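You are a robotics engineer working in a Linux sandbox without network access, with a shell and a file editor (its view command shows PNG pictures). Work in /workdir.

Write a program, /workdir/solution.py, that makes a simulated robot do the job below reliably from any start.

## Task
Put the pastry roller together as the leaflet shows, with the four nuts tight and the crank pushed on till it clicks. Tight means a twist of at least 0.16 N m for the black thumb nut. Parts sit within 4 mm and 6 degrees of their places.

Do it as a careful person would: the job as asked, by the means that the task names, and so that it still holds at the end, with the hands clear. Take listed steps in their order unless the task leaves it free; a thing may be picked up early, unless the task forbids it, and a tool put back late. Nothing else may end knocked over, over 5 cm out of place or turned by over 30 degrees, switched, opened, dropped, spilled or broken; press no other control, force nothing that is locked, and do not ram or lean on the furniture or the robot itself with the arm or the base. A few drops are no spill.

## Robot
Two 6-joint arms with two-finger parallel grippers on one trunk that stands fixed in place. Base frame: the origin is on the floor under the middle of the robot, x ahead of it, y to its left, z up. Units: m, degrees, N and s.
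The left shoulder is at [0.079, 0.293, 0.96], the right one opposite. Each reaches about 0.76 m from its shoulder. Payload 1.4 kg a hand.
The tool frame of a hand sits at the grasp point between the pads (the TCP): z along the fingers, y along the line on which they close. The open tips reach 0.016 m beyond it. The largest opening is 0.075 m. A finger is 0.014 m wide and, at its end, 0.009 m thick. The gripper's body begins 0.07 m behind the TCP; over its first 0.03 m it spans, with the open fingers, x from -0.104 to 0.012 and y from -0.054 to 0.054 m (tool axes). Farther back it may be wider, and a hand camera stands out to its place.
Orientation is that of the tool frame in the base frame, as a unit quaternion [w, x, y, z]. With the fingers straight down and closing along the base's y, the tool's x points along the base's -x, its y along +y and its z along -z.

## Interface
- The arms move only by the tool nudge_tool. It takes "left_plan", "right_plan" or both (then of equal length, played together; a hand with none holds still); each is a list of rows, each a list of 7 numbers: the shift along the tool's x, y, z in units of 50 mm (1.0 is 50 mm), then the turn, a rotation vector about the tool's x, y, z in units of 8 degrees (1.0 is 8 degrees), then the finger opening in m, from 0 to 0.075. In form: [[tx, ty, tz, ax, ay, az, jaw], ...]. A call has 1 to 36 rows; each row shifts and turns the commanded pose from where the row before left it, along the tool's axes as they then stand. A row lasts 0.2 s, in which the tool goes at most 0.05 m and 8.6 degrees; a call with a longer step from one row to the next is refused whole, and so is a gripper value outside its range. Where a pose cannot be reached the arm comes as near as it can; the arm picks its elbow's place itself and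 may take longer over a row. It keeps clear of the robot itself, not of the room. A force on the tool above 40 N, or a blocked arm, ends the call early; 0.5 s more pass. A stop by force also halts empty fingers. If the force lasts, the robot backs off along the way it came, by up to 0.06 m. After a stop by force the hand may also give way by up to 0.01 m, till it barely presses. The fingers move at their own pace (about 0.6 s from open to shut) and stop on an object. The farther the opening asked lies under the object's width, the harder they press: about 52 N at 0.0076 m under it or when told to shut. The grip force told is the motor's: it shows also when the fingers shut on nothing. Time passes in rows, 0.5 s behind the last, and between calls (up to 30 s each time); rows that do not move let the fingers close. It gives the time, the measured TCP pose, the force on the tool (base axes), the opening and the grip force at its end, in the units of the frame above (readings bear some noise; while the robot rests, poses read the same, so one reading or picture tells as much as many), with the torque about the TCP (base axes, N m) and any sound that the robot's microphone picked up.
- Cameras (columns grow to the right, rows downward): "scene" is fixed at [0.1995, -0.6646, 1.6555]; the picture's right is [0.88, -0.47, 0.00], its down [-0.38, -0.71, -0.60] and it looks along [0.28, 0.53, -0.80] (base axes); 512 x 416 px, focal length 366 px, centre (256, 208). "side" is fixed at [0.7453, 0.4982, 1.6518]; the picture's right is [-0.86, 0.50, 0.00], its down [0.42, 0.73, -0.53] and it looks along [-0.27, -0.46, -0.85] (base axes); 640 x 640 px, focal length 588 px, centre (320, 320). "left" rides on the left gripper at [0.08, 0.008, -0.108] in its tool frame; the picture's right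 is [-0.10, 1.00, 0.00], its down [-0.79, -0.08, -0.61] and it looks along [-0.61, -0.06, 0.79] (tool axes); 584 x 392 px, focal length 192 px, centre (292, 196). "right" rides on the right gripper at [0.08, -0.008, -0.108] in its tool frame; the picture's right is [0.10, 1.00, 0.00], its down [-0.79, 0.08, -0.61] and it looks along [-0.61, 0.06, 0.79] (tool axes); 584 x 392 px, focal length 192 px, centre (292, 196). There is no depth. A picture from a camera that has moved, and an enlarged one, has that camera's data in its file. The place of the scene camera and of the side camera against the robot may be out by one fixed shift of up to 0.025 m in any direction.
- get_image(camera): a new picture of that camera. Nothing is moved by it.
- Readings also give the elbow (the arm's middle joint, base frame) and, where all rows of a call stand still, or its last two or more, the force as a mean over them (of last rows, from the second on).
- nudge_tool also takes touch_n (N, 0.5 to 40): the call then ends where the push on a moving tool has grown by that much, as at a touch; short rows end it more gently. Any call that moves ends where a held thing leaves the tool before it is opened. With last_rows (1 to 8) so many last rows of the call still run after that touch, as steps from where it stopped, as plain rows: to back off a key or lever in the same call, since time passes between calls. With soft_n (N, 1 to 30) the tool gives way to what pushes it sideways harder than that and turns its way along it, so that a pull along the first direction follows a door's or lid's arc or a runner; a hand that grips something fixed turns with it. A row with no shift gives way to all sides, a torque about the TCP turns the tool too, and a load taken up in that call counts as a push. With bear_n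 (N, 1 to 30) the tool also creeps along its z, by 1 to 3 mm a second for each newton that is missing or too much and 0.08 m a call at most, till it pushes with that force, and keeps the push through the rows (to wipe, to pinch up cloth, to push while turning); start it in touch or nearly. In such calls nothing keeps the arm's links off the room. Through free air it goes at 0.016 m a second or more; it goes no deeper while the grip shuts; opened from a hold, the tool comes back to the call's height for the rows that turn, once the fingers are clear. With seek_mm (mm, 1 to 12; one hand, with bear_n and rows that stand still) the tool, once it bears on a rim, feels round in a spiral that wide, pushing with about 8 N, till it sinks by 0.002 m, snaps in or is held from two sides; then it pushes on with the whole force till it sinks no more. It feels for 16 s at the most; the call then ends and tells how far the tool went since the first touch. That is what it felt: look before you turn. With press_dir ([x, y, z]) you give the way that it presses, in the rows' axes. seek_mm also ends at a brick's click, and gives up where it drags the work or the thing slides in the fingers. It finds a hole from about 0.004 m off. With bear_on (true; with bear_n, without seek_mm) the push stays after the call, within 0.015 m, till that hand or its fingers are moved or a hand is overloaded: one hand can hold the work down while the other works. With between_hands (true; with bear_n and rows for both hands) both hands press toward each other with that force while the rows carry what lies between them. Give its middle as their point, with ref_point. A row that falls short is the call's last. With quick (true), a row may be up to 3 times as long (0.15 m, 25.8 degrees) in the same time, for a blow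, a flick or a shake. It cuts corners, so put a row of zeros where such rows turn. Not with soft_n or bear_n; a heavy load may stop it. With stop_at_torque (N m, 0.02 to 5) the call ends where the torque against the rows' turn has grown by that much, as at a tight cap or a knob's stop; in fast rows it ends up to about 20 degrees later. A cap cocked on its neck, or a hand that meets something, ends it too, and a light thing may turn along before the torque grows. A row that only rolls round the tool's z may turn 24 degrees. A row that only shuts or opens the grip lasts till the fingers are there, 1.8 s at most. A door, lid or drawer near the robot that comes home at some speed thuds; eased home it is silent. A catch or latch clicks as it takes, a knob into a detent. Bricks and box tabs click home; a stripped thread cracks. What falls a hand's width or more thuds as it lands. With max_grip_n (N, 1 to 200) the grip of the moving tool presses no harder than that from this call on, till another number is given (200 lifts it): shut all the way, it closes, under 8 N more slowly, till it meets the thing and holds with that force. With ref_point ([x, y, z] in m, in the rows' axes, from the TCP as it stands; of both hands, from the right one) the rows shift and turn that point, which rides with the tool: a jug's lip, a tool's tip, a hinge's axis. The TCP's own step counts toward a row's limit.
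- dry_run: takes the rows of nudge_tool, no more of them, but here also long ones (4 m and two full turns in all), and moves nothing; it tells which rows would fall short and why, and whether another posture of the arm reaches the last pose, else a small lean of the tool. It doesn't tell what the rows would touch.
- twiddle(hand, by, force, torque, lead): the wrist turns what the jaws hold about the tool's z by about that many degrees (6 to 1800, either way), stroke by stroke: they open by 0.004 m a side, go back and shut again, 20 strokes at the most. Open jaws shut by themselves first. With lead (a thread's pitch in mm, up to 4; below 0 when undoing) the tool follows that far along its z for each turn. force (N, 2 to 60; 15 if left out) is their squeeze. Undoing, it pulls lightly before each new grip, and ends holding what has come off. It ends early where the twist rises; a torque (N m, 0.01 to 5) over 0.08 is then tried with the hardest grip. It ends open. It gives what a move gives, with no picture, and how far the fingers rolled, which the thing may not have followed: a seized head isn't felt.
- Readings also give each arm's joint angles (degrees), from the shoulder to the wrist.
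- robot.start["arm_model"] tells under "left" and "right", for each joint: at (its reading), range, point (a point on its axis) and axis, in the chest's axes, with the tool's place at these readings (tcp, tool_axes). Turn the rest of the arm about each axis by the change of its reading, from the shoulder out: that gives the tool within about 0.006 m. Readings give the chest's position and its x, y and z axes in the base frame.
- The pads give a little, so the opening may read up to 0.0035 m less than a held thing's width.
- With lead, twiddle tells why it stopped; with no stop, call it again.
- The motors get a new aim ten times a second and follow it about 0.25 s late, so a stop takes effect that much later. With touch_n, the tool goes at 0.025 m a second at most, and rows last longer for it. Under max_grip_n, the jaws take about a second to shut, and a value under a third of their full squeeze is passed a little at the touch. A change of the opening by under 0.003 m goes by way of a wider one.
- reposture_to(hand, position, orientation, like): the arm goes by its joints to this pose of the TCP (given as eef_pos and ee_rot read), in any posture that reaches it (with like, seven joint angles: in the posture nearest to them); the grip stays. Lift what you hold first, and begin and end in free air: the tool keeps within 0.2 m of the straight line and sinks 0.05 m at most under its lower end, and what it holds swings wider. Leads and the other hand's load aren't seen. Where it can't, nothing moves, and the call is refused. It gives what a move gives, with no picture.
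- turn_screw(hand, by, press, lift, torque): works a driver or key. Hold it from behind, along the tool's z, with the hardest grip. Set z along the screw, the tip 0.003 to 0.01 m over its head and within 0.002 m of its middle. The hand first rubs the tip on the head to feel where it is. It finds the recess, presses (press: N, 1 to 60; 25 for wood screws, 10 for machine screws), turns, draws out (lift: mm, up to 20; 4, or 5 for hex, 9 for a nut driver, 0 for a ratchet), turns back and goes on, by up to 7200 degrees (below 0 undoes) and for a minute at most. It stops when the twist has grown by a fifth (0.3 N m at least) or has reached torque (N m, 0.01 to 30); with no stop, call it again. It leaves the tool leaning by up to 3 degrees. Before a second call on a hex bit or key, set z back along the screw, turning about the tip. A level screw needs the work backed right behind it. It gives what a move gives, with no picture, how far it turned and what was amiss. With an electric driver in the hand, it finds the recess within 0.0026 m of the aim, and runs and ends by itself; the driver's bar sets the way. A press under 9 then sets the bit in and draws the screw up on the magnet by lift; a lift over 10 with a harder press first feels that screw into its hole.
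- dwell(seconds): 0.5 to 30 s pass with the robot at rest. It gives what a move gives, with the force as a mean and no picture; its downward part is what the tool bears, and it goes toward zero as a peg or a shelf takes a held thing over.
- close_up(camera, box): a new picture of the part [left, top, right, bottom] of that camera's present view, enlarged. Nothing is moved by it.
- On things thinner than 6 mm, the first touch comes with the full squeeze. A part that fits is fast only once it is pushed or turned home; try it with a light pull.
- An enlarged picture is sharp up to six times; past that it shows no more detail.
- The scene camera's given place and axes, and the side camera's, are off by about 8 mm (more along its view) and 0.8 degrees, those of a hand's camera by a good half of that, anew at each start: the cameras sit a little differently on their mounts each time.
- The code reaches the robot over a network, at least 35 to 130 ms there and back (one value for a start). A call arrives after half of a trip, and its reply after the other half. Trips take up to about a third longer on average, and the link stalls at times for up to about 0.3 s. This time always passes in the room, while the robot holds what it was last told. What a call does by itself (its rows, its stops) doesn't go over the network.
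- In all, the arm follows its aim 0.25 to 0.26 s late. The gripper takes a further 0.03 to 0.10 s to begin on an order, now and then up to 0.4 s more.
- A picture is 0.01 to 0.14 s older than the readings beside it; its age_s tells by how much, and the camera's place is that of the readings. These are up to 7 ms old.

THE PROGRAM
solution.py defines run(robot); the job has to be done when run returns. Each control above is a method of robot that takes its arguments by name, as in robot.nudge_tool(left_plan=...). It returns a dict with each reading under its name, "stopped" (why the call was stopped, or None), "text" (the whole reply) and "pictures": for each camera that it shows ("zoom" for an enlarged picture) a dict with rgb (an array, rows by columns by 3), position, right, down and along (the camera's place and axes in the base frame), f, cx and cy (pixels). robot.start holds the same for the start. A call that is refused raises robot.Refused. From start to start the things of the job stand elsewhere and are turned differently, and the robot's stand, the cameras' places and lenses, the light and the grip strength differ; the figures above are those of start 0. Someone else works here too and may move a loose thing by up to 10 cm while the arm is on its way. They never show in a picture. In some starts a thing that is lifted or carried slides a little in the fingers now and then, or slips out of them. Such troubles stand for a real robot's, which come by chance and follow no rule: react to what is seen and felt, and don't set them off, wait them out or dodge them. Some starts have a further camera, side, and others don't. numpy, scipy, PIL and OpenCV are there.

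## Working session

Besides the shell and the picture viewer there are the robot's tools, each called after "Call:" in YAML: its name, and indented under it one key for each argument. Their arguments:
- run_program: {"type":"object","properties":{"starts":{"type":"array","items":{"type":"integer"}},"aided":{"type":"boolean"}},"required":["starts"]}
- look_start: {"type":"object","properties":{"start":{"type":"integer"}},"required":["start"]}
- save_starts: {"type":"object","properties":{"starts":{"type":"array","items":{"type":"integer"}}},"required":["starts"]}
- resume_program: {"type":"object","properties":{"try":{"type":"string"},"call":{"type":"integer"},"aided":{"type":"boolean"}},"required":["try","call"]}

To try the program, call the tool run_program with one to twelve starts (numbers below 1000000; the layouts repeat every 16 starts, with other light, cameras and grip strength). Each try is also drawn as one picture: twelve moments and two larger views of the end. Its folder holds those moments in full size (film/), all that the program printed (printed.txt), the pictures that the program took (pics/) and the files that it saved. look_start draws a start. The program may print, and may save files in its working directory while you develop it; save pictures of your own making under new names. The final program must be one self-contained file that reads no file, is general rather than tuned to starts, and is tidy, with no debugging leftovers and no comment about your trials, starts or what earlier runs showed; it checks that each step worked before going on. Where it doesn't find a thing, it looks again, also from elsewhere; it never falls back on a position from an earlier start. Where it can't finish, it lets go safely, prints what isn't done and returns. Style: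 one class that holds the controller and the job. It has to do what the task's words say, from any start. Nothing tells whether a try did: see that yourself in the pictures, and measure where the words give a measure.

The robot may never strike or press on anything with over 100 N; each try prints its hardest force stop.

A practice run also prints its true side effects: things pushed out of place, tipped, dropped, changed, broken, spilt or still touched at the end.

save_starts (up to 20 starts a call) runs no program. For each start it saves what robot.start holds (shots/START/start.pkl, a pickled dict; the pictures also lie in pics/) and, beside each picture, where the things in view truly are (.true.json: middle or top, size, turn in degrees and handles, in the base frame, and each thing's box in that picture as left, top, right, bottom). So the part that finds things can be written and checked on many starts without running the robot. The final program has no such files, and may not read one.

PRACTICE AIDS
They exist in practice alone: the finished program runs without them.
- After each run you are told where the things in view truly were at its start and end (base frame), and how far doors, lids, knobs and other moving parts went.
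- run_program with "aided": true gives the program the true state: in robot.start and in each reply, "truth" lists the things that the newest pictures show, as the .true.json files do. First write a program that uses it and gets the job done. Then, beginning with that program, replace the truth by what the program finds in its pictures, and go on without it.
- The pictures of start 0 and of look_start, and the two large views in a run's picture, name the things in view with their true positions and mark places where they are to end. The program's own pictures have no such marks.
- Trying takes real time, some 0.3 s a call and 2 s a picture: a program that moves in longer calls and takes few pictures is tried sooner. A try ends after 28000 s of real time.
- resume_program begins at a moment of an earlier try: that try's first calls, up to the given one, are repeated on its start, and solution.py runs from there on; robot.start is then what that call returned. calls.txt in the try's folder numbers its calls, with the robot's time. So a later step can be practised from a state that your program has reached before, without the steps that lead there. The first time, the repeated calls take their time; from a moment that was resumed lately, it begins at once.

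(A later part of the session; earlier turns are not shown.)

```bash
cd /workdir && cat src/d_ctl.py
```

```text
# ------------------------------------------------------------------------------- the workplace

TABLE = 0.74                                 # first guess; the base's own height corrects it
BENCH = (0.15, 0.78, -0.68, 0.70)            # where parts are looked for: x0, x1, y0, y1
CELL, MAP_CORNER, MAP_SIZE = 2 * MM, np.array([-0.2, -0.9]), (580, 900)
MARGINS = np.array([1.5, 5, 12, 24]) * MM    # the grades of clearance
PACES = np.array([10, 10, 15, 25, 38]) * MM    # the length of a row at each of them
TRUNK = shape(box((-100, -420, 0), (160, 420, 863), step=None),
              *[rod((60, y, 0), (60, y, 1000), 52, step=None) for y in (300, -300)])
# The robot itself keeps these balls around its hand (x, y, z, radius) off a box around its trunk.
GUARD_BALLS = np.array([(x, y * side, z, radius) for side in (1, -1) for x, y, z, radius in (
    (2, 56, -32, 41), (-15, 38, -87, 55), (-116, 63, -66, 30), (87, 6, -147, 42))]) * MM
GUARD_BOX = np.array([0.132, 0.42, 0.87])
KIT = {"cap": 2, "lower bearing": 2, "riser": 2, "pan": 1, "middle bearing": 2, "short roller": 2,
       "crank": 1, "nut": 4, "feed table": 1}    # both rollers look like the short one from afar
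LIKELY, FOUND, SURE = 0.3, 0.36, 0.55        # merits of a part that is found in pictures
HOVER = 0.045 * EZ                           # from where a lying part is approached
LIFT = shift(*np.outer(HOVER, [0, 1]))
DETOUR = 16                                  # the cost above which a regrasp is considered
STRAIN = 30                                  # the cost above which a far part is drawn nearer
STROKE, STROKE_STEP = 210, 3                 # the longest turn of a nut in one grip, and its steps
THREAD, NUT_GAP = 1.25 * MM, 44 * MM
TIGHT = 0.36                                 # N m as read; well over the 0.16 N m that are asked for
NO_BLOCKS = np.zeros((0, 12, 4))


class Setback(Exception):
    """A step did not work out; the thing, if one is named, has to be looked for anew."""

    def __init__(self, message, thing=None):
        super().__init__(message)
        self.thing = thing


def thing_at(kind, pose):
    """A thing in the workplace.

    Once it is built in, its seat is its pose in the base's frame; it is home when that is checked.
    """
    return Record(kind=kind, body=SHAPES[kind], pose=pose, seat=None, home=False, misses=0,
                  regrasps=0, astray=False, missing=False)


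def centre_of(thing):
    return act(thing.pose, thing.body.skin).mean(0)


def resting(thing):
    """The way in which a thing lies, and the turns that set it upright."""
    return max(rests(thing.kind), key=lambda way: abs(way[0][2, :3] @ thing.pose[2, :3] + 0.01))


def map_cells(points):
    """Where points lie in a map of the workplace."""
    cells = ((points[..., :2] - MAP_CORNER) / CELL + 0.5).astype(int)
    return cells[..., 0].clip(0, MAP_SIZE[0] - 1), cells[..., 1].clip(0, MAP_SIZE[1] - 1)


class Assembler:
    """The controller of both arms and the job that they do."""

    def __init__(self, robot):
        self.robot = robot
        count = len(ARM_ERRORS)
        self.state = np.r_[np.zeros(2 * count), 0.42, 0, TABLE, 0]
        self.doubt = np.diag(np.r_[ARM_ERRORS, ARM_ERRORS, 0.3, 0.3, 0.03, 90] ** 2)
        self.arms = [Record(name=name, slots=slice(k * count, (k + 1) * count), way=np.zeros(6),
                            stickiness=np.full(6, 0.9), jaw=0.075, load=None, grip=None, mount=None, white=np.ones(3))
                     for k, name in enumerate(SIDE)]
        self.base = thing_at("base", None)
        self.base.missing = True
        self.things, self.dice = [], np.random.default_rng(0)
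        self.far, self.level, self.clicked = 0.62, None, False
        self.read(robot.start)
        for arm in self.arms:
            arm.aim = arm.q

    # -------------------------------------------------------------------------------- the arms

    def read(self, reply):
        self.reply = reply
        self.clicked |= "snap" in str(reply.get("heard"))
        for arm in self.arms:
            a, mirror = reply[arm.name + "_joint angles"], -SIDE[arm.name]
            arm.q = np.array([mirror * a[0], a[1], a[3], a[4], mirror * (a[5] - 90), mirror * a[6]])
            arm.gap = reply[arm.name + "_finger_gap"]

    def pose(self, arm, q=None):
        return true_pose(arm.name, arm.q if q is None else q, self.state[arm.slots])

    def joints(self, arm, pose):
        return true_joints(arm.name, pose, self.state[arm.slots])

    def send(self, arm, aims, **options):
        """Plays a row for each of the aims, or more if it is far; tells whether all of them ran."""
        aims = np.r_[[arm.aim], aims]
        poses = forward(arm.name, aims)[0]
        length, angle = apart(poses[:-1], poses[1:])
        aims = np.concatenate([np.linspace(a, b, 2 + int(excess))[1:] for a, b, excess
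                               in zip(aims, aims[1:], np.maximum(length / 0.046, angle / 8))])
        for part in np.split(aims, range(36, len(aims), 36)):
            poses = forward(arm.name, np.r_[[arm.aim], part])[0]
            rows = untwist(inv(poses[:-1]) @ poses[1:]) / np.repeat([0.05, 8], 3)
            plan = [[*row, float(arm.jaw)] for row in rows.tolist()]
            try:
                self.read(self.robot.nudge_tool(**{arm.name + "_plan": plan}, **options))
            except self.robot.Refused as refusal:
                raise Setback(f"a move was refused ({refusal})") from refusal
            arm.aim = part[-1]
            if self.reply["stopped"] or "out of reach" in self.reply["text"]:
                if not self.reply["stopped"]:
                    self.relax(arm)
                arm.aim, arm.way = arm.q, np.zeros(6)
                return False
        return True

    def relax(self, arm):
        """Takes back an aim that the arm could not reach."""
        position, orientation, like = (self.reply[arm.name + key]
                                       for key in ("_eef_pos", "_ee_rot", "_joint angles"))
        with suppress(self.robot.Refused):
            self.read(self.robot.reposture_to(hand=arm.name, position=position,
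                                              orientation=orientation, like=like))

    @staticmethod
    def lag(arm, q):
        return friction(q) * arm.stickiness * arm.way

    def follow(self, arm, path, pace=0.035, rest=0, **options):
        """Moves along a path of joint angles at a pace (m a row), leading the joints' friction."""
        path = np.array(path)
        tools = forward(arm.name, path)[0]
        length, angle = apart(tools[:-1], tools[1:])
        pace = np.broadcast_to(pace, len(path))[1:]
        clock = np.r_[0, np.cumsum(np.maximum(length / pace, angle / np.minimum(6.3, 400 * pace)))]
        ticks = np.linspace(0, clock[-1], int(np.ceil(clock[-1] + 1e-6)) + 1)[1:]
        if len(ticks) > 3:
            ticks = np.r_[ticks[:-1], clock[-1] - 0.3, clock[-1]]
        rows = np.stack([np.interp(ticks, clock, joint) for joint in path.T], 1)
        offset = arm.aim - path[0] - self.lag(arm, path[0])
        aims, turning = [], path[0]
        for q in rows:
            moves = (q - turning) * arm.way > 0
            moves |= np.abs(q - turning) > 0.07
            arm.way = np.where(moves, np.sign(q - turning), arm.way)
            turning = np.where(moves, q, turning)
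            aims.append(turning + offset + self.lag(arm, turning))
        aims = np.clip(aims + aims[-1:] * rest, JOINT_LOW - OVERRUN, JOINT_HIGH + OVERRUN)
        return self.send(arm, aims, **options)

    def reach(self, arm, poses):
        """Joint angles for some poses; the tool leans outward where it has to."""
        swing, leans = self.joints(arm, poses)[:, 0], np.arange(0, 30, 0.5)[:, None]
        leaning = turn(Z, swing) @ turn(Y, -leans) @ turn(Z, -swing) @ poses
        leaning[..., :3, 3] = origin(poses)
        q = self.joints(arm, leaning)
        best = (slack(q).clip(None, 0) - 0.1 * leans).argmax(0)
        return q[best, np.arange(len(poses))].clip(JOINT_LOW, JOINT_HIGH)

    def straight(self, arm, start, goal):
        distance, angle = apart(start, goal)
        count = 2 + int(max(distance / 0.005, angle / 2))
        return np.r_[[self.joints(arm, start)],
                     self.reach(arm, between(start, goal, np.linspace(0, 1, count)[1:]))]

    def legs(self, arm, poses):
        return np.concatenate([self.straight(arm, a, b) for a, b in zip(poses, poses[1:])])

    def glide(self, arm, goal, pace=0.015, start=None, **options):
        """Moves the tool along a straight line."""
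        start = self.pose(arm) if start is None else start
        return self.follow(arm, self.straight(arm, start, goal), pace, **options)

    def settle(self, arm, goal, within, way=np.zeros(3), tries=4):
        """Corrects the tool's pose in free air till the readings agree with the goal; a joint that
        turns back shows by its overshoot how much friction it has."""
        for _ in range(tries):
            before = arm.way
            if miss(self.pose(arm), goal, way) < within or not self.glide(arm, goal):
                break
            overshoot = (arm.q - self.reach(arm, goal[None])[0]) * (arm.way - before) / 2
            arm.stickiness = np.clip(arm.stickiness - 0.25 * overshoot / friction(arm.q), 0.4, 1.25)

    def set_jaws(self, arm, opening):
        arm.jaw = opening
        self.send(arm, np.tile(arm.aim, (2 + int(abs(opening - arm.gap) / 0.03), 1)))

    # ----------------------------------------------------------------------------- clear paths

    def standing(self, without=None):
        return [t for t in self.things
                if t is not without and not any(t is arm.load for arm in self.arms)]

    def relief(self, floor=0.025, without=None):
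        """Height maps of the workplace, one for each grade of clearance."""
        standing = self.standing(without)
        bodies = [(t.body, t.pose) for t in standing] + [(TRUNK, np.eye(4))]
        solids = [act(pose, corners) for body, pose in bodies for corners in body.solids]
        heights = np.zeros(MAP_SIZE, np.float32)
        for corners in sorted(solids, key=lambda c: c[:, 2].max()):
            cells = np.round((corners[:, 1::-1] - MAP_CORNER[::-1]) / CELL * 16).astype(np.int32)
            cv2.fillConvexPoly(heights, cv2.convexHull(cells), float(corners[:, 2].max()), shift=4)
        # Beyond the farthest part stand other things, the tall leaflet among them.
        self.far = max([self.far] + [act(t.pose, t.body.corners)[:, 0].max() for t in standing])
        beyond = MAP_CORNER[0] + CELL * np.arange(MAP_SIZE[0])[:, None] - self.far - 0.025
        heights = np.maximum(heights, self.table() + np.maximum(
            0.16 if self.level is None else floor, np.where(beyond > 0, 2.5 * beyond, -1)))
        discs = [cv2.getStructuringElement(cv2.MORPH_ELLIPSE, (2 * int(m / CELL) + 1,) * 2)
                 for m in MARGINS]
        return np.stack([cv2.dilate(heights.astype(np.float32), disc) + margin
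                         for disc, margin in zip(discs, MARGINS)], -1)

    def table(self):
        return self.state[-2]

    @staticmethod
    def sunk(relief, points):
        """How deep a cloud of points lies in each of the height maps."""
        return (relief[map_cells(points)] - points[..., 2:]).max(-2)

    def shortfall(self, arm, relief, q, gap, load=None):
        """How much higher hand, forearm and load (points in the tool's frame) have to be for
        each grade of clearance."""
        read, elbow, wrist = forward(arm.name, q)
        forearm = wrist[..., None, :] + np.linspace(0, 0.8, 18)[:, None] * (elbow - wrist)[..., None, :]
        hand = act(self.pose(arm, q), hand_skin(gap) if load is None else np.r_[hand_skin(gap), load])
        rims = self.table() + 0.014 - hand[..., :len(PALM_SKIN), 2].min(-1, keepdims=True)
        beyond = np.abs(act(read, GUARD_BALLS[:, :3])) - GUARD_BOX
        overhang = (GUARD_BALLS[:, 3:] + MARGINS) ** 2 - (beyond[..., :2].clip(0) ** 2).sum(-1)[..., None]
        guard = np.where(overhang > 0, np.sqrt(np.abs(overhang)) - beyond[..., 2:], -1).max(-2)
        return np.maximum(np.maximum(self.sunk(relief, hand), np.maximum(guard, rims)),
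                          self.sunk(relief, forearm - 0.035 * EZ)[..., [2, 2, 3, 3]])

    def clearance(self, *arguments):
        """How many of the margins are kept; 0 is a collision."""
        return (self.shortfall(*arguments) < 0).sum(-1)

    def load_skin(self, arm):
        return None if arm.load is None else act(arm.grip, arm.load.body.skin)

    def route(self, arm, goal, relief):
        """The lowest clear path to the goal's joint angles, and the clearance along it."""
        gap, load = max(arm.gap, arm.jaw), self.load_skin(arm)
        ends, best = to_polar(np.array([arm.q, goal])), (-np.inf, None, None)
        reach = UPPER_ARM + FOREARM - 0.004
        for rise, pull in zip(*grid((-1, 0, 0.03, 0.06, 0.1, 0.15, 0.21), (0, 0.06))):
            vias = ends - [0, pull, 0, 0, 0, 0]
            vias[:, 2] = np.maximum(vias[:, 2], min(0.38, ends[:, 2].max() + rise))
            vias[:, 1] = np.clip(vias[:, 1], 0.14, np.sqrt(reach ** 2 - vias[:, 2] ** 2))
            corners = [ends[0], *(vias if rise >= 0 or pull else []), ends[1]]
            path = [ends[:1]]
            for a, b in zip(corners, corners[1:]):
                count = 1 + int(norm((b - a) * [0.008, 1, 1, 0.004, 0.004, 0.002]) / 0.011)
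                path.append(np.linspace(a, b, count + 1)[1:])
            limits = np.minimum(JOINT_LOW, arm.q), np.maximum(JOINT_HIGH, arm.q)
            path = np.clip(from_polar(np.concatenate(path)), *limits)
            grades = self.clearance(arm, relief, path, gap, load)
            places = origin(self.pose(arm, path))
            wanted = np.minimum(*(grades[k] + norm(places - places[k], axis=1) // 0.035
                                  for k in (0, -1))).clip(0, len(MARGINS))
            merit = -np.sum(np.maximum(0, wanted - grades) * np.where(grades, 1, 100))
            if merit > best[0]:
                best = merit, path, grades
            if merit == 0:
                break
        return best[1:] if best[0] > -100 else (None, None)

    def travel(self, arm, goal, relief=None):
        """Takes the arm to the goal's joint angles, the other one being out of the way."""
        for other in self.arms:
            if other is not arm and np.abs(other.q - self.rest_joints(other)).max() > 12:
                self.drive(other, self.rest_joints(other), self.relief())
        return self.drive(arm, goal, self.relief() if relief is None else relief)

    def drive(self, arm, goal, relief):
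        path, grades = self.route(arm, goal, relief)
        if path is None or not self.follow(arm, path, PACES[grades], rest=1):
            return False
        if arm.load is None:
            arm.aim = (arm.aim + arm.q + self.lag(arm, arm.q)) / 2
        return True

    @staticmethod
    def rest_joints(arm):
        return np.array([50 * SIDE[arm.name], -10, 112, 74, 0, 0])
< truncated lines 286-349 >
...------------------------------------------- calibration

    def calibrate_mount(self, arm):
        """Finds the camera's place on the hand from the fingers, and its colour cast."""
        picture = self.photo(arm, (146, 150, 438, 346))
        picture.blocks, fingers = NO_BLOCKS, fingers_shape(arm.gap)
        doubt = spread(np.array([4, 4, 8]), 0.3, inv(arm.mount))
        starts = arm.mount[:3, :3] @ np.array(grid((-6, 0, 6), (-6, 0, 6), (-6, 6))) * MM
        best = max((fit(fingers, start, [picture], doubt, (3, 1.5, 0.7, 0.3), mean=picture.tool)
                    for start in picture.tool @ shift(*starts)), key=lambda found: found.score)
        if best.score > 0.5:
            arm.mount = inv(best.pose) @ picture.pose
        backs = np.stack(grid([7 * MM], (arm.gap / 2 + 6 * MM) * np.array([1, -1]),
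                              np.linspace(-35, -15, 20) * MM), 1)
        grey = np.median(sample(picture.smooth, project(picture, act(best.pose, backs))[None])[0], 0)
        arm.white = (grey / grey.mean()).astype(np.float32)
        return best.score > 0.5

    def base_pose(self, state):
        return shift(*np.moveaxis(state[..., -4:-1], -1, 0)) @ turn(Z, state[..., -1])

    def sight_base(self, pictures, widths=(3, 1.5, 0.7, 0.4), start=None, least=0.3):
        """Fits the base in pictures from one posture and updates the calibration with that.

        Gives the fit, with the base's pose as the hand has to take it in this posture.
        """
        arm, q = pictures[0].arm, pictures[0].q
        tool, base = self.register(pictures[0]).tool, self.base_pose(self.state)
        for picture in pictures[1:]:
            self.register(picture)
        nudges = np.r_[ARM_ERRORS, ARM_ERRORS, MM, MM, MM, 1] * 0.01
        states = self.state + np.diag(nudges)
        seen = inv(base) @ tool @ inv(true_pose(arm.name, q, states[:, arm.slots]))
        slopes = untwist(seen @ self.base_pose(states)).T / nudges
        wobble = slopes[:, arm.slots][:, -6:]
        self.doubt[-4:, -4:] += np.diag([0.2 * MM, 0.2 * MM, 0, 0.05]) ** 2
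        doubt = slopes @ self.doubt @ slopes.T + wobble @ spread(0.8, 0.15) @ wobble.T
        built = [t for t in self.things if t.home and t.kind in BLOCKS]
        body = combined([(self.base.body, np.eye(4))] + [(t.body, t.seat) for t in built])
        found = fit(body, base if start is None else start, pictures, doubt, widths,
                    self.blocks(self.base, *built), base)
        found.good = found.score > least and found.share > 0.03
        if not found.good:
            found.pose = base
            return found
        gain = self.doubt @ slopes.T @ inv(doubt)
        left = inv(inv(doubt) + found.information) + spread(0.2, 0.03)
        self.state = self.state + gain @ untwist(inv(base) @ found.pose)
        self.doubt = self.doubt - gain @ (doubt - left) @ gain.T
        self.base.pose = self.base_pose(self.state)
        for thing in self.things:
            if thing.home:
                thing.pose = self.base.pose @ thing.seat
        found.pose = self.pose(arm, q) @ inv(tool) @ found.pose
        return found

    def find_base(self, arm):
        """Searches for the base from several places; gives the picture that shows it."""
        body, rest = self.base.body, shift(z=self.table())
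        known = [] if self.base.pose is None else [self.base.pose]
        for place in known + [shift(0.42, y * SIDE[arm.name]) @ rest for y in (0.12, -0.1, 0.35)]:
            self.look_at(arm, origin(place), 0.42)
            for glimpse in known + sweep(body, rest, self.photo(arm), BENCH, 1):
                if norm(origin(glimpse - place)) > 0.04:
                    self.look_at(arm, origin(glimpse), 0.42)
                picture = self.photo_of(arm, act(glimpse, body.corners), 0.05)
                for start in sweep(body, rest, picture, around(glimpse, 0.1), 2):
                    state, doubt = self.state.copy(), self.doubt.copy()
                    if self.base.missing:
                        self.state[-4:-2], self.state[-1] = origin(start)[:2], heading(start)
                        self.doubt[-4:, -4:] += np.diag([0.05, 0.05, 0, 20]) ** 2
                    if self.sight_base([picture], (10, 7, 4, 2, 1), start, 0.38).good:
                        self.base.missing = False
                        return picture
                    self.state, self.doubt = state, doubt
        raise Setback("the base was not found", self.base)

    def calibrate(self):
        """Has each arm look at the base in several postures."""
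        prior, pictures = self.doubt.copy(), []
        for arm in self.arms[::-1]:
            self.set_jaws(arm, 0.075)
            self.photo(arm)
            self.look_at(arm, (0.42, 0.12 * SIDE[arm.name], self.table()), 0.42)
            self.calibrate_mount(arm)
            own = [self.find_base(arm)]
            for _ in range(4):
                self.look_at(arm, origin(self.base.pose) + 0.04 * EZ, 0.34, [picture.q for picture in own])
                own.append(self.photo_of(arm, act(self.base.pose, self.base.body.corners)))
                self.sight_base(own[-1:], (10, 6, 3, 1.5, 0.7))
            pictures += own
        self.doubt = prior
        for picture in pictures:
            self.sight_base([picture])
        self.things.append(self.base)

    # ----------------------------------------------------------------------- finding the parts

    def blocks(self, thing, *excepted):
        """The solids of the other things that may hide this one."""
        others = [(arm.load, self.pose(arm) @ arm.grip) for arm in self.arms if arm.load is not None]
        others += [(t, t.pose) for t in self.standing() if t.kind not in ("tray", "cradle")]
        return np.concatenate([NO_BLOCKS] + [
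            planes_at(t.body, pose) for t, pose in others if norm(origin(pose - thing.pose)) < 0.25
            and not any(t is other for other in (thing, *excepted))])

    def judge(self, thing, pictures, doubt):
        """Rates a supposed part by all the pictures, and takes its pose from the clearest one."""
        total, weights, clearest, start = 0.0, 0.0, 0.0, thing.pose
        for picture in pictures:
            if in_view(picture, act(start, thing.body.corners)).mean() < 0.45:
                continue
            blocks = self.blocks(thing)
            found = fit(thing.body, start, [picture], spread(*doubt, start), (4, 2.5, 1.5, 0.8), blocks)
            merit = found.score * (0.5 + 0.5 * colour_match(thing.body, found.pose, picture, blocks))
            total, weights = total + merit * found.share ** 2, weights + found.share ** 2
            clearness = merit * found.share * picture.f / norm(origin(picture.pose - start)) ** 0.5
            if clearness > clearest:
                thing.pose, clearest = found.pose, clearness
        thing.merit = total / (weights + 0.25)
        return thing

    @staticmethod
    def overlaps(thing, others):
        body = thing.body
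        core = act(thing.pose, 0.75 * body.skin + 0.25 * body.skin.mean(0))
        width = np.ptp(body.corners, axis=0)[:2].min()
        return any(norm(centre_of(other) - centre_of(thing)) < 0.8 * width if other.kind == thing.kind else
                   (planes_at(other.body, other.pose) @ np.c_[core, np.ones(len(core))].T
                    < 2 * MM).all(1).any(0).mean() > 0.15 for other in others)

    def search(self, kind, count, pictures, area=BENCH, astray=False):
        """The likeliest parts of a kind that the pictures show besides the known things.

        Parts that have gone astray may lie on any side, and aslant on top of something.
        """
        body, tried, chosen = SHAPES[kind], [], []
        doubt = np.array([(7, 7, 7), (6, 6, 6)] if astray else [(7, 7, 2.5), (1, 1, 5)])
        for rest, _ in rests(kind)[:None if astray else 1]:
            for picture in pictures:
                for start in sweep(body, shift(z=self.table() + 2 * MM) @ rest, picture, area, count + 1):
                    found = fit(body, start, [picture], spread(*doubt, start), (4, 2.5, 1.5, 0.8))
                    thing = thing_at(kind, found.pose)
                    if found.score < 0.42 or self.overlaps(thing, self.things + [
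                            t for t in chosen if t.merit > SURE and not astray]):
                        continue
                    tried.append(self.judge(thing, pictures, doubt))
                    chosen = []
                    for thing in sorted(tried, key=lambda t: -t.merit):
                        if thing.merit > LIKELY and not self.overlaps(thing, chosen):
                            chosen.append(thing)
                if sum(thing.merit > SURE for thing in chosen) >= count:
                    break
        return chosen[:count]

    def find_trays(self, pictures):
        """Finds the trays as grey rectangles on the table."""
        step, yaws, scores = 5 * MM, np.arange(-90, 90, 3), []
        xs, ys = (np.arange(0, size * CELL, step) + corner for size, corner in zip(MAP_SIZE, MAP_CORNER))
        points = np.stack(grid(xs, ys, [self.table() + TRAY_RIM * MM]), 1)
        grey = sum(in_view(picture, points).reshape(len(xs), -1) * (sample(
            colour_maps(picture)[TIN], project(picture, points).reshape(len(xs), -1, 2)) - 0.5)
            for picture in pictures).clip(-0.5, 0.5)
        around_middle = np.stack(grid(*[np.arange(-50, 51) * step] * 2, [0]), 1)
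        for yaw in yaws:
            beyond = (np.abs(act(turn(Z, -yaw), around_middle)) - TRAY * MM)[:, :2].max(1)
            rim = np.where(np.abs(beyond) < 0.025, -np.sign(beyond), 0).reshape(101, 101)
            scores.append(cv2.filter2D(grey, -1, rim / np.abs(rim).sum()))
        scores = np.array(scores) * ((xs > BENCH[0]) & (xs < BENCH[1]))[:, None]
        for _ in range(2):
            k, i, j = np.unravel_index(scores.argmax(), scores.shape)
            if scores[k, i, j] > 0.25:
                tray = thing_at("tray", shift(xs[i], ys[j], self.table()) @ turn(Z, yaws[k]))
                tray.pose = fit(tray.body, tray.pose, pictures, spread(np.array([5, 5, 0.01]), np.array(
                    [0.01, 0.01, 2])), (5, 3.5, 2.5), self.blocks(tray)).pose
                self.things.append(tray)
            scores[:, np.hypot(xs[:, None] - xs[i], ys - ys[j]) < 0.3] = 0

    def loose(self, *kinds):
        return [t for t in self.things if t.kind in kinds and t.seat is None]

    def nearer_arm(self, point):
        return self.arms[int(point[1] < 0)]

    def name_roller(self, roller):
        """Tells from a close look which way round a roller lies, and how long its shaft is."""
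        arm = self.nearer_arm(origin(roller.pose))
        self.look_at(arm, origin(roller.pose), 0.27)
        picture = self.photo_of(arm, act(roller.pose, roller.body.corners), 0.03)
        roller.pose = max((locate(roller.body, pose, picture, spread(np.array([7, 5, 3]), 2), NO_BLOCKS)
                           for pose in roller.pose @ turn(Z, [0, 180])), key=lambda f: f.merit).pose
        stub = shape(rod((85, 0, 0), (100, 0, 0), 6, ends=(False, True), step=1))
        roller.stub = fit(stub, roller.pose, [picture], spread(0.7, 0.3), (1.2, 0.7)).score

    def overview(self, offset=0.0):
        """Pictures that cover the whole bench."""
        pictures = []
        for x, y in ((0.29, 0.2), (0.29, 0.47), (0.46, 0.47), (0.63, 0.47), (0.63, 0.2), (0.46, 0.2),
                     (0.29, -0.07), (0.29, -0.33), (0.46, -0.33), (0.63, -0.33), (0.63, -0.07), (0.46, -0.07)):
            arm = self.nearer_arm((x, y))
            if self.look_at(arm, (x, y + origin(self.base.pose)[1] + offset, self.table()), 0.4):
                pictures.append(self.photo(arm, (146, 0, 438, 196)))
        return pictures

    def survey(self):
        """Finds the parts and the trays, and marks the level ground between them."""
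        pictures = []
        for offset in (0, 0.09, -0.09):
            pictures = self.overview(offset) + pictures
            for kind, count in KIT.items():
                if len(self.loose(kind)) < count:
                    self.things += self.search(kind, count - len(self.loose(kind)), pictures)
            if len(self.loose(*KIT)) == sum(KIT.values()):
                break
        else:
            raise Setback("some of the parts were not found")
        self.find_trays(pictures)
        for thing in self.loose(*KIT):
            thing.pose = shift(z=-self.footing(thing)) @ thing.pose
        self.far, level = 0.0, np.zeros(MAP_SIZE, np.uint8)
        bounds = self.loose("base", "tray") if len(self.loose("tray")) == 2 else self.things
        corners = np.concatenate([act(t.pose, t.body.corners) for t in bounds])[:, 1::-1]
        cells = np.round((corners - MAP_CORNER[::-1]) / CELL).astype(np.int32)
        self.level = cv2.fillConvexPoly(level, cv2.convexHull(cells), 1) > 0
        rollers = self.loose("short roller")
        for roller in rollers:
            self.name_roller(roller)
            self.things.append(thing_at("cradle", roller.pose))
        longer = max(rollers, key=lambda roller: roller.stub)
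        longer.kind, longer.body = "long roller", SHAPES["long roller"]

    def find_near(self, kind, guesses):
        """Looks closely for a part at some guesses and around the first; gives the likeliest."""
        spot, pictures = np.r_[origin(guesses[0])[:2], self.table() + 0.03], []
        arm = self.nearer_arm(spot)
        for _ in range(3):
            if self.look_at(arm, spot, 0.33, [picture.q for picture in pictures]):
                pictures.append(self.photo_of(arm, spot[None], 0.14))
        found = [self.judge(thing_at(kind, pose), pictures, (6, 5)) for pose in guesses]
        found = [t for t in found if not self.overlaps(t, self.things)]
        found += self.search(kind, 1, pictures, around(guesses[0], 0.2), astray=True)
        found = sorted((t for t in found if t.merit > FOUND), key=lambda t: -t.merit)[:1]
        for t in found:
            t.pose = fit(t.body, t.pose, pictures, spread(8, 6), (4, 2.5, 1.5), self.blocks(t)).pose
        return found

    def refind(self, thing, guesses=()):
        """Looks for a part that was moved or dropped: at some guesses, around its last place, and
        then everywhere."""
        self.things = [t for t in self.things if t is not thing]
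        found = self.find_near(thing.kind, [thing.pose, *guesses])
        area = BENCH[0], self.far + 0.04, *BENCH[2:]
        for offset in (0, 0.09):
            if all(t.merit < FOUND + 0.1 for t in found):
                for glimpse in self.search(thing.kind, 3, self.overview(offset), area, astray=True):
                    if all(t.merit < SURE for t in found):
                        found += self.find_near(thing.kind, [glimpse.pose])
        self.things.append(thing)
        if found:
            thing.pose = max(found, key=lambda t: t.merit).pose
            thing.missing, thing.astray = False, True
```

```bash
cd /workdir && cat src/e_plan.py
```

```text
    # -------------------------------------------------------------------------------- planning

    def rate(self, arm, tools, gaps, floors, costs, relief, moves=LIFT, drop=0.0, closing=None):
        """Chooses from each row of tool poses the cheapest, counting reach and clearance in.

        The moves have to be within reach as well.  Gives the costs (infinite where none will do),
        the columns, and how much higher than its pose the tool has to stop (up to the drop).
        """
        size = tools.shape[:2]
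        gaps, floors, costs = (np.broadcast_to(a, size).copy() for a in (gaps, floors, costs))
        tips = (tools[..., 2, :] @ [0, 0, 16 * MM, 1] - np.abs(tools[..., 2, 0]) * 7 * MM
                - np.abs(tools[..., 2, 1]) * (gaps / 2 + 5 * MM)) - floors - 2.4 * MM
        live = np.nonzero(np.isfinite(costs) & (tools[..., 2, 2] < -0.5) & (tips > -drop))
        room = np.zeros(size)
        for part in zip(*(np.array_split(index, 1 + len(index) // 20000) for index in live)):
            room[part] = leeway(self.joints(arm, moves[:, None] @ tools[part])).min(0)
        costs += np.where(room > 2, 4 * ramp(room, 14, 2), np.inf) + 3 * ramp(tips, 4.6 * MM, 0)
        costs += 5 * np.arccos(np.clip(-tools[..., 2, 2], -1, 1)) ** 2
        best = Record(costs=np.full(size[0], np.inf), columns=np.zeros(size[0], int),
                      lifts=np.zeros(size[0]))
        order, width = np.argsort(costs), 50 if size[0] == 1 else 1
        level = moves[:2][moves[:2, 2, 3] < MM]
        for first in range(0, min(size[1], 40 * width), width):
            rows, ranks = np.nonzero(np.take_along_axis(costs, order[:, first:first + width], 1)
                                     < best.costs[:, None] - (first > 4 * width) * 3)
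            columns = order[rows, first + ranks]
            q = self.joints(arm, level[:, None] @ tools[rows, columns])
            lifts = np.maximum(self.shortfall(arm, relief, q, gaps[rows, columns]).max(0),
                               -tips[rows, columns, None]).clip(0)
            if closing is not None:
                fingers = hand_skin(closing.widths[columns])[:, len(PALM_SKIN):]
                lifts = np.maximum(lifts, self.sunk(closing.relief, act(
                    tools[rows, columns], fingers))[:, [0, 0, 1, 1]])
            totals = (costs[rows, columns][:, None] + [7, 2, 0.6, 0]
                      + np.where(lifts > drop, np.inf, lifts / 0.006))
            for row, column, total, lift in zip(rows, columns, totals, lifts):
                if total.min() < best.costs[row]:
                    best.costs[row], best.columns[row] = total.min(), column
                    best.lifts[row] = lift[total.argmin()]
        return best

    def rate_places(self, arm, kind, places, hold, relief):
        """For each of the holds: the best of the places to put a part."""
        return self.rate(arm, places.poses @ hold.poses[:, None], hold.widths[:, None] + 9 * MM,
                         act(places.poses, SHAPES[kind].corners)[..., 2].min(1),
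                         places.costs + hold.costs[:, None], relief, places.moves, places.drop)

    def plan_pick(self, arm, thing, places, relief, near=None):
        """The cheapest grasp by which the arm can take a thing and put it to one of the places;
        preferably near a given pose."""
        poses = thing.pose @ spins(thing.kind)
        hold = holds(thing.kind, poses)
        onward = self.rate_places(arm, thing.kind, places, hold, relief).costs
        # A far part may have to be taken askew; the closing fingers then turn it.
        askew = len(poses) == 1
        spin, index, yaw, roll, room = grid(
            np.arange(len(poses)), np.flatnonzero(np.isfinite(onward)),
            (0, 15, -15, 30, -30, 45, -45) if askew else [0],
            [0] if "roller" in thing.kind else (0, 8, -8, 16, -16, 24, -24), (12 * MM, 20 * MM))
        if not len(index):
            return Record(cost=np.inf)
        pads = poses[spin] @ hold.poses[index] @ shift(z=PAD)
        centres = shift(*origin(pads).T)
        tilts = twist(np.c_[np.zeros((len(roll), 3)), unit(np.cross(EZ, pads[:, :3, 1])) * roll[:, None]])
        tools = centres @ turn(Z, yaw) @ tilts @ inv(centres) @ pads @ shift(z=-PAD)
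        gaps = np.minimum(0.075, hold.widths[index] / np.cos(np.radians(yaw)) + room
                          + 0.02 * np.tan(np.radians(np.abs(yaw) + np.abs(roll) / 2)))
        costs = onward[index] + np.abs(yaw) / 5 + np.abs(roll) / 2 - room / 0.008
        eyes = origin(tools @ arm.mount) + HOVER
        costs += 8 * hidden(TRUNK.planes[:1], centre_of(thing), eyes)
        if near is not None:
            distance, angle = apart(near, tools)
            costs += np.minimum(3, distance / 0.01 + angle / 10)
        closing = Record(relief=self.relief(-1, thing) + 2.5 * MM * thing.misses, widths=hold.widths[index])
        best = self.rate(arm, tools[None], gaps, act(thing.pose, thing.body.corners)[:, 2].min(),
                         costs, relief, closing=closing)
        k = best.columns[0]
        return Record(cost=best.costs[0], arm=arm, thing=thing, places=places, tool=tools[k],
                      gap=gaps[k], width=hold.widths[index[k]], skew=abs(yaw[k]) + abs(roll[k]),
                      grip=inv(spins(thing.kind)[spin[k]] @ hold.poses[index[k]]))

    def plan_place(self, arm, places):
        """The pose in which to let go of the load, at the cheapest of the places, or None."""
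        hold = Record(poses=inv(arm.grip)[None], widths=np.array([arm.width]), costs=np.zeros(1))
        best = self.rate_places(arm, arm.load.kind, places, hold, self.relief(floor=-1))
        if np.isfinite(best.costs[0]):
            return shift(z=best.lifts[0]) @ places.poses[best.columns[0]]

    def places_of(self, seat):
        moves = shift(*np.outer(seat.way_in, [0, 1]))
        if seat.kind == "nut":
            moves = np.r_[moves, seat.pose @ turn(Z, [40, -40]) @ inv(seat.pose)]
        return Record(poses=self.base.pose @ seat.poses, costs=np.zeros(len(seat.poses)),
                      moves=self.base.pose @ moves @ inv(self.base.pose), drop=seat.drop)

    def stands(self, thing, places, relief, turns):
        """Free places on the table where a thing lies so many turns from upright, with the cost
        of going on from there to its places."""
        kind = thing.kind
        rest = next(way for way, count in [resting(thing), *rests(kind)] if count == turns)
        x, y, yaw = grid(np.arange(0.22, 0.6, 0.015), np.arange(-0.6, 0.6, 0.015),
                         np.arange(0, 360, 15) if kind != "nut" or turns else [0])
        poses = shift(x, y, self.ground(x, y)) @ turn(Z, yaw) @ rest
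        i, j = map_cells(act(poses, thing.body.skin[::max(1, len(thing.body.skin) // 50)]))
        costs = np.where((self.level[i, j] & (relief[i, j, 2] < self.table())).all(1), 0, np.inf)
        costs += 2 * (relief[i, j, 3] > self.table()).any(1)
        for end in (thing.pose, places.poses[0]):
            costs += 2 * (norm(origin(poses - end)[:, :2], axis=1) / 0.3) ** 2
        chosen = np.argsort(costs - self.dice.gumbel(0, 2.5, len(costs)))[:200]
        poses, costs = poses[chosen], costs[chosen] + 6 * thing.regrasps
        places = self.stands(thing, places, relief, turns - 1) if turns else places
        hold, onward = holds(kind, rest @ spins(kind)), []
        tools = poses[:, None, None] @ spins(kind)[::2, None] @ hold.poses
        tools = tools.reshape(len(poses), -1, 4, 4)
        for arm in self.arms:
            ahead = self.rate_places(arm, kind, places, hold, relief).costs
            onward.append(self.rate(arm, tools, np.resize(hold.widths, tools.shape[1]) + 0.02,
                                    self.table(), np.resize(ahead, tools.shape[1]), relief).costs)
        costs = costs + np.min(onward, 0)
        best = np.argsort(costs)[:len(costs) // (2 if len(spins(kind)) > 1 else 1)]
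        return Record(poses=(poses[best, None] @ twins(kind)).reshape(-1, 4, 4), moves=LIFT,
                      costs=np.repeat(costs[best], len(twins(kind))), drop=8 * MM)

    def detours(self, thing, places, relief):
        """Yields stands where a thing lies a turn nearer to upright, then ones where it lies as
        it does now."""
        turns = resting(thing)[1]
        for count in range(max(0, turns - 1), turns + 1):
            yield self.stands(thing, places, relief, count)

    def ground(self, x, y):
        """The height of the table, or of a tray's floor."""
        points, heights = np.c_[x, y, 0 * x], self.table() + 0 * x
        for tray in self.loose("tray"):
            within = (np.abs(act(inv(tray.pose), points)) < TRAY * MM)[:, :2].all(1)
            heights = heights + TRAY_FLOOR * MM * within
        return heights

    def plan_fetch(self, things, places):
        """The best grasp of any of the things, for their places or else for a stand on the way."""
        relief = self.relief(floor=-1)
        plans = [self.plan_pick(arm, thing, places, relief) for thing in things for arm in self.arms]
        for thing in things if min(plan.cost for plan in plans) > DETOUR else ():
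            for stands in self.detours(thing, places, relief):
                plans += [self.plan_pick(arm, thing, stands, relief) for arm in self.arms]
                if min(plan.cost for plan in plans[-2:]) < np.inf:
                    break
        return min(plans, key=lambda plan: plan.cost)

    def plan_drag(self, thing):
        """The level shift that best takes a thing to open ground within easy reach."""
        angles, lengths = grid(np.arange(0, 360, 15), (0.03, 0.06, 0.09))
        pulls, points = turn(Z, angles)[:, :3, 0] * lengths[:, None], act(thing.pose, thing.body.skin)
        swept = points + np.linspace(0, 1, 16)[:, None, None, None] * pulls[:, None]
        heights, ends = self.relief(-1, thing)[map_cells(swept)], swept[-1].mean(1)
        blocked = (heights[..., 0] > swept[..., Z] + 4 * MM).mean(-1)
        reach = norm(ends[:, None, :2] - np.array([*SHOULDER.values()])[:, :2], axis=2).min(1)
        slender = np.ptp(points[:, Z]) / np.ptp(points @ unit(pulls).T, axis=0)
        costs = (200 * (blocked.max(0) - blocked[0]) + 8 * (heights[-1, ..., 3] > self.table()).mean(-1)
                 + ((reach - 0.4) / 0.08) ** 2 + 10 * ramp(slender, 1, 1.6)
                 + 50 * ((ends[:, X] < 0.23) | (np.abs(ends[:, Y]) > 0.6)))
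        return pulls[np.argmin(costs - self.dice.gumbel(0, 0.3, len(costs)))]
```

```bash
cd /workdir && cat src/f_act.py
```

```text
    # ---------------------------------------------------------------------- picking and placing

    def footing(self, thing):
        """How far a thing's lowest point is believed to be above the ground."""
        foot = act(thing.pose, thing.body.corners)[:, 2].min() - 2 * MM * ("roller" in thing.kind)
        return foot - self.ground(*thing.pose[:2, 3:])[0]

    def sight(self, thing, picture):
        """Measures a loose thing anew; tells whether the picture shows it there."""
        pose, middle, blocks = thing.pose, thing.body.skin.mean(0), self.blocks(thing)
        if thing.astray:
            found = locate(thing.body, pose, picture, spread(5, 5, pose, middle), blocks)
        else:
            pose = shift(z=-self.footing(thing)) @ pose
            found = locate(thing.body, pose, picture, spread(
                np.array([5, 5, 2]), np.array([1.5, 1.5, 3]), pose, middle), blocks)
        if found.merit > FOUND and found.share > 0.25:
            thing.pose = found.pose
        if found.share > 0.6:
            thing.missing = thing.pose is not found.pose
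        return thing.pose is found.pose

    def sight_around(self, thing, picture):
        """Measures the loose things next to a thing in the same picture."""
        for other in self.loose(*KIT, "long roller", "tray"):
            nearest = norm(act(other.pose, other.body.skin) - origin(thing.pose), axis=1).min()
            if other is thing or nearest > 0.08:
                continue
            if other.kind != "tray":
                self.sight(other, picture)
                continue
            other.pose[2, 3] = self.table() + np.clip(self.footing(thing), -3 * MM, 3 * MM)
            doubt = spread(np.array([4, 4, 0.01]), np.array([0.01, 0.01, 0.7]), other.pose)
            found = locate(other.body, other.pose, picture, doubt, self.blocks(other))
            if found.merit > 0.45:
                other.pose = found.pose

    def holding(self, arm):
        return arm.load is not None and arm.gap > max(arm.width - 4 * MM, 0.6 * MM)

    def inspect(self, arm, slide=1.0):
        """Measures how the load sits in the hand, unless the machine hides it."""
        load = arm.load
        load.pose = self.pose(arm) @ arm.grip
        picture = self.photo_of(arm, act(load.pose, load.body.corners), 0.012)
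        for slide in (slide, 2.5) if self.holding(arm) else ():
            doubt = spread(np.array([4 * slide, 0.8, 4 * slide]), np.array([1.5, 6 * slide, 1.5]),
                           arm.grip, act(inv(arm.grip), [PAD * EZ])[0])
            found = locate(load.body, load.pose, picture, doubt, self.blocks(load))
            if found.share < 0.45 and slide < 1:
                return
            if found.merit > (FOUND if slide > 2 else SURE):
                arm.grip, load.pose = inv(picture.tool) @ found.pose, found.pose
                return
        raise Setback(f"the {load.kind} does not sit in the hand as it should")

    def go(self, arm, tool):
        if not self.travel(arm, self.reach(arm, tool[None])[0]):
            raise Setback("the arm did not get to where it had to go")

    @staticmethod
    def is_far(thing):
        return min(norm((origin(thing.pose) - shoulder)[:2]) for shoulder in SHOULDER.values()) > 0.6

    def hover_by(self, arm, thing, tool):
        """Hovers over a grasp and measures the thing and its neighbours, from farther off if the
        view is blocked."""
        for offset in (HOVER, (0.03, 0, 0.1)):
            self.go(arm, shift(*offset) @ tool)
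            picture = self.photo_of(arm, act(thing.pose, thing.body.corners), 0.05)
            if self.sight(thing, picture):
                self.sight_around(thing, picture)
                if offset is not HOVER:
                    self.go(arm, shift(*HOVER) @ tool)
                return
            if thing.missing:
                break
        raise Setback(f"the {thing.kind} is not where it was", thing)

    def approach(self, things, places):
        """Hovers over one of the things; gives a grasp that suits what the camera sees there."""
        plan = self.plan_fetch(things, places)
        for _ in range(4):
            if np.isinf(plan.cost) or plan.cost > STRAIN and self.is_far(things[0]):
                self.drag(things[0])
                plan = self.plan_fetch(things, places)
            if np.isinf(plan.cost):
                break
            arm, thing, hover = plan.arm, plan.thing, plan.tool
            self.set_jaws(arm, plan.gap)
            self.hover_by(arm, thing, hover)
            plan = self.plan_pick(arm, thing, plan.places, self.relief(floor=-1), hover)
            if np.isinf(plan.cost):
                plan = self.plan_fetch([thing], places)
            elif np.all(np.array(apart(hover, plan.tool)) < (0.02, 17)):
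                return plan
        raise Setback(f"no grasp for the {things[0].kind} is within reach")

    def pick(self, plan):
        arm, goal = plan.arm, plan.tool
        if abs(plan.gap - arm.jaw) > 3 * MM:
            self.set_jaws(arm, plan.gap)
        self.settle(arm, shift(*HOVER * 0.7) @ goal, 2.5 * MM, EZ, tries=3)
        self.glide(arm, goal, 0.012)
        if miss(self.pose(arm), goal) < 9 * MM:
            self.settle(arm, goal, 1.6 * MM, tries=1)
        if miss(self.pose(arm), goal) < 5 * MM:
            self.set_jaws(arm, 0)
        arm.load, arm.grip, arm.width = plan.thing, plan.grip, plan.width
        if not self.holding(arm) or arm.gap > plan.width + 1.2 * MM:
            arm.load = None
            self.set_jaws(arm, plan.gap)
            self.glide(arm, shift(*HOVER) @ goal)
            plan.thing.misses += 1
            raise Setback(f"the fingers did not close on the {plan.thing.kind}", plan.thing)
        self.glide(arm, shift(*HOVER) @ goal)
        self.inspect(arm)
        plan.thing.misses = 0

    def release(self, arm, way_out):
        self.set_jaws(arm, min(0.075, arm.gap + 10 * MM))
        arm.load.pose, arm.load = self.pose(arm) @ arm.grip, None
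        self.glide(arm, shift(*way_out) @ self.pose(arm))

    def set_down(self, arm, places, planned=()):
        """Puts the load on a free spot, from where it is best taken to the places."""
        thing = arm.load
        thing.pose = self.pose(arm) @ arm.grip
        for stands in chain(planned, self.detours(thing, places, self.relief(floor=-1))):
            pose = self.plan_place(arm, stands)
            if pose is not None:
                break
        else:
            raise Setback(f"there is no room to put the {thing.kind} down")
        self.go(arm, shift(*HOVER) @ pose @ inv(arm.grip))
        self.glide(arm, pose @ inv(arm.grip), 0.012)
        self.release(arm, HOVER)
        thing.pose, thing.astray, thing.regrasps = pose, False, thing.regrasps + 1
        if not self.sight(thing, self.photo_of(arm, act(pose, thing.body.corners), 0.03)):
            thing.missing = True

    def fetch(self, seat):
        """Takes a part for the seat, by way of a stand if need be; gives the arm that holds it."""
        things = self.loose(seat.kind)
        for _ in range(5):
            things = [thing for thing in things if not thing.missing] or things
            if things[0].missing:
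                self.refind(things[0])
            plan = self.approach(things, self.places_of(seat))
            self.pick(plan)
            arm, things = plan.arm, [plan.thing]
            if self.plan_place(arm, self.places_of(seat)) is not None:
                return arm
            self.set_down(arm, self.places_of(seat), [plan.places] * (plan.places.moves is LIFT))
        raise Setback(f"the {seat.kind} cannot be brought to its place")

    # -------------------------------------------------------------------------------- building

    def view_machine(self, arm):
        """Measures the load and the base; gives a picture, and the base's pose as the hand has to
        take it in this posture."""
        if arm.load is not None:
            self.inspect(arm, 0.5)
        picture = self.photo_of(arm, act(self.base.pose, self.base.body.corners), 0.005)
        found = self.sight_base([picture])
        if not found.good and found.share > 0.2:
            found = self.sight_base([picture], (8, 5, 3, 1.5, 0.7, 0.4), least=0.38)
        if not found.good and found.share > 0.2:
            raise Setback("the base is not where it was", self.base)
        return self.register(picture), found.pose

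    def align(self, arm, local, within, way):
        """Brings the load to a pose in the base's frame; gives the base's pose for this posture."""
        for _ in range(4):
            _, base = self.view_machine(arm)
            goal, way_now = base @ local @ inv(arm.grip), base[:3, :3] @ way
            if miss(self.pose(arm), goal, way_now) < 1.3 * within:
                break
            self.settle(arm, goal, within, way_now)
        return base

    def hover_over(self, arm, seat):
        """Takes the load to the start of its way in; gives its pose there and the one in which to
        let go, both in the base's frame."""
        local = inv(self.base.pose) @ self.plan_place(arm, self.places_of(seat))
        above = shift(*(seat.way_in - origin(local - seat.pose)).clip(0)) @ local
        self.go(arm, self.base.pose @ shift(z=0.008) @ above @ inv(arm.grip))
        return above, local

    def fingertips(self, thing, point, moves=LIFT):
        """The arm and the pose with which shut fingers best touch a thing at a point."""
        yaw, pitch, roll = grid(np.arange(-180, 180, 15), np.arange(-45, 46, 7.5), np.arange(-48, 49, 8))
        tools = shift(*point) @ hanging(yaw, pitch, roll) @ shift(z=-17 * MM)
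        relief, plans = self.relief(-1, thing), []
        for arm in self.arms:
            effort = np.abs(self.joints(arm, tools) - arm.q).max(1) / 20 + np.abs(roll) / 10
            plans.append((self.rate(arm, tools[None], 0, self.table(), effort, relief, moves), arm))
        best, arm = min(plans, key=lambda plan: plan[0].costs[0])
        if np.isinf(best.costs[0]):
            raise Setback(f"the {thing.kind} is out of reach")
        self.set_jaws(arm, 0)
        return arm, tools[best.columns[0]]

    def press(self, thing, local):
        """Pushes down on a part with shut fingers, as far as a point in the base's frame."""
        arm, tool = self.fingertips(thing, act(self.base.pose, [local])[0])
        above, below = shift(z=np.array([0.04, -0.012])) @ inv(self.base.pose) @ tool
        self.go(arm, self.base.pose @ above)
        _, base = self.view_machine(arm)
        self.settle(arm, base @ above, 1.5 * MM, EZ)
        self.glide(arm, base @ below, 0.01, rest=1)
        self.glide(arm, base @ above, start=base @ below)
        self.set_jaws(arm, 0.05)

    def drag(self, thing):
        """Draws a part that cannot be grasped to a better place, with shut fingers on top of it."""
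        points = act(thing.pose, thing.body.skin)
        top = points[points[:, 2] > points[:, 2].max() - 1.5 * MM]
        before = top[norm(top - top.mean(0), axis=1).argmin()]
        spot, pull = act(inv(thing.pose), [before]), shift(*self.plan_drag(thing))
        arm, tool = self.fingertips(thing, before, np.r_[[pull], LIFT])
        self.hover_by(arm, thing, tool)
        tool = shift(*act(thing.pose, spot)[0] - before) @ tool
        depth = 4 * MM + 0.03 * norm(origin(tool)[:2] - SHOULDER[arm.name][:2]) ** 2
        self.glide(arm, shift(z=0.015) @ tool)
        self.settle(arm, shift(z=0.01) @ tool, 2 * MM, tries=2)
        tools = shift(z=np.array([0.01, -depth, -depth, 0.04])) @ [tool, tool, pull @ tool, pull @ tool]
        self.follow(arm, self.legs(arm, tools), 0.008)
        self.set_jaws(arm, 0.05)
        thing.pose = pull @ thing.pose
        self.refind(thing)

    def onlooker(self, point):
        """An arm whose camera has a point of the machine in view."""
        arm = min(self.arms, key=lambda arm: norm(origin(self.pose(arm)) - point))
        if norm(origin(self.pose(arm)) - point) > 0.18:
            arm = self.nearer_arm(point)
            self.look_at(arm, point, 0.28)
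        return arm

    def seating(self, thing, seat):
        """Finds a part on the base, at its seat or stuck above it; gives its offset from there."""
        place = origin(self.base.pose @ seat.pose)
        doubt = spread(1.5, np.array([6 if seat.kind == "crank" else 1.5, 1.5, 1.5]))
        arm, postures = self.onlooker(place), []
        for _ in range(3):
            if postures:
                self.look_at(arm, place, 0.26, postures)
            picture, base = self.view_machine(arm)
            fits = [locate(thing.body, pose, picture, doubt, self.blocks(thing))
                    for pose in base @ seat.landings]
            best = max(fits, key=lambda found: found.merit + 0.12 * (found is fits[0]))
            if best.merit > FOUND:
                thing.pose = self.base.pose @ inv(base) @ best.pose
                return untwist(inv(base @ seat.pose) @ best.pose)
            postures.append(arm.q)
        raise Setback(f"the {thing.kind} is not on the base", thing)

    def enter(self, arm, seat):
        """Takes the load a little way into its seat; if it meets the rim, it feels for the way in
        at spots ever farther around.

        Gives the tool's pose there, and the one in which to let go.
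        """
        above, local = self.hover_over(arm, seat)
        way, axes = unit(seat.way_in), turn(Y, 90 * (seat.kind == "crank"))
        if "roller" in seat.kind:
            above = shift(z=0.026) @ local
        start, end = origin(np.array([above, local]) - seat.pose) @ way
        depths = np.maximum([start, seat.rim - 7 * MM, seat.rim - 12 * MM], end) - start
        spots, bias = scatter(4.5 * MM, seat.play), np.zeros(2)
        for group in np.split(spots, range(4, len(spots), 6)):
            base = self.align(arm, above, (1.7 if seat.kind in FRAMES else 1) * MM, way)
            frame, last = base @ axes, [self.pose(arm)]
            for spot in group:
                poses = frame @ shift(*spot - bias, depths) @ inv(axes) @ above
                tools = poses @ inv(arm.grip)
                ran = self.follow(arm, self.legs(arm, [*last, *tools[:2]]), 0.006)
                error = origin(self.pose(arm) @ arm.grip - poses[1]) @ frame[:3, :3]
                last = [tools[1], tools[0]]
                if ran and error[Z] < 4.5 * MM:
                    ran, last[0] = self.glide(arm, tools[2], 0.006, tools[1]), tools[2]
                    if origin(self.pose(arm) @ arm.grip - poses[2]) @ frame[:3, Z] < 5.5 * MM:
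                        return tools[2], base @ local @ inv(arm.grip)
                if not (ran and self.holding(arm)):
                    break
                bias += 0.6 * (error[:2].clip(-4 * MM, 4 * MM) - bias)
            self.glide(arm, base @ above @ inv(arm.grip), start=last[0] if ran else None)
        raise Setback(f"the {seat.kind} does not go in")

    def insert(self, arm, seat):
        """Lowers the load to its seat and lets go."""
        entered, seated = self.enter(arm, seat)
        self.glide(arm, seated, 0.012, start=entered)
        top = self.base.pose @ shift(*seat.way_in) @ seat.pose
        self.release(arm, max(0.03, origin(top - seated @ arm.grip)[Z]) * EZ)

    def confirm(self, thing, seat):
        """Makes sure that a part sits at its place; a block that sticks is pressed home."""
        for _ in range(4):
            offset = self.seating(thing, seat)
            if seat.kind not in BLOCKS or offset[Z] < 3.5 * MM:
                break
            self.press(thing, origin(seat.pose) + thing.body.corners[:, Z].max() * EZ)
        if norm(offset[:3]) > 3.8 * MM or norm(offset[4:]) > 5:
            raise Setback(f"the {thing.kind} does not sit at its place", thing)
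```

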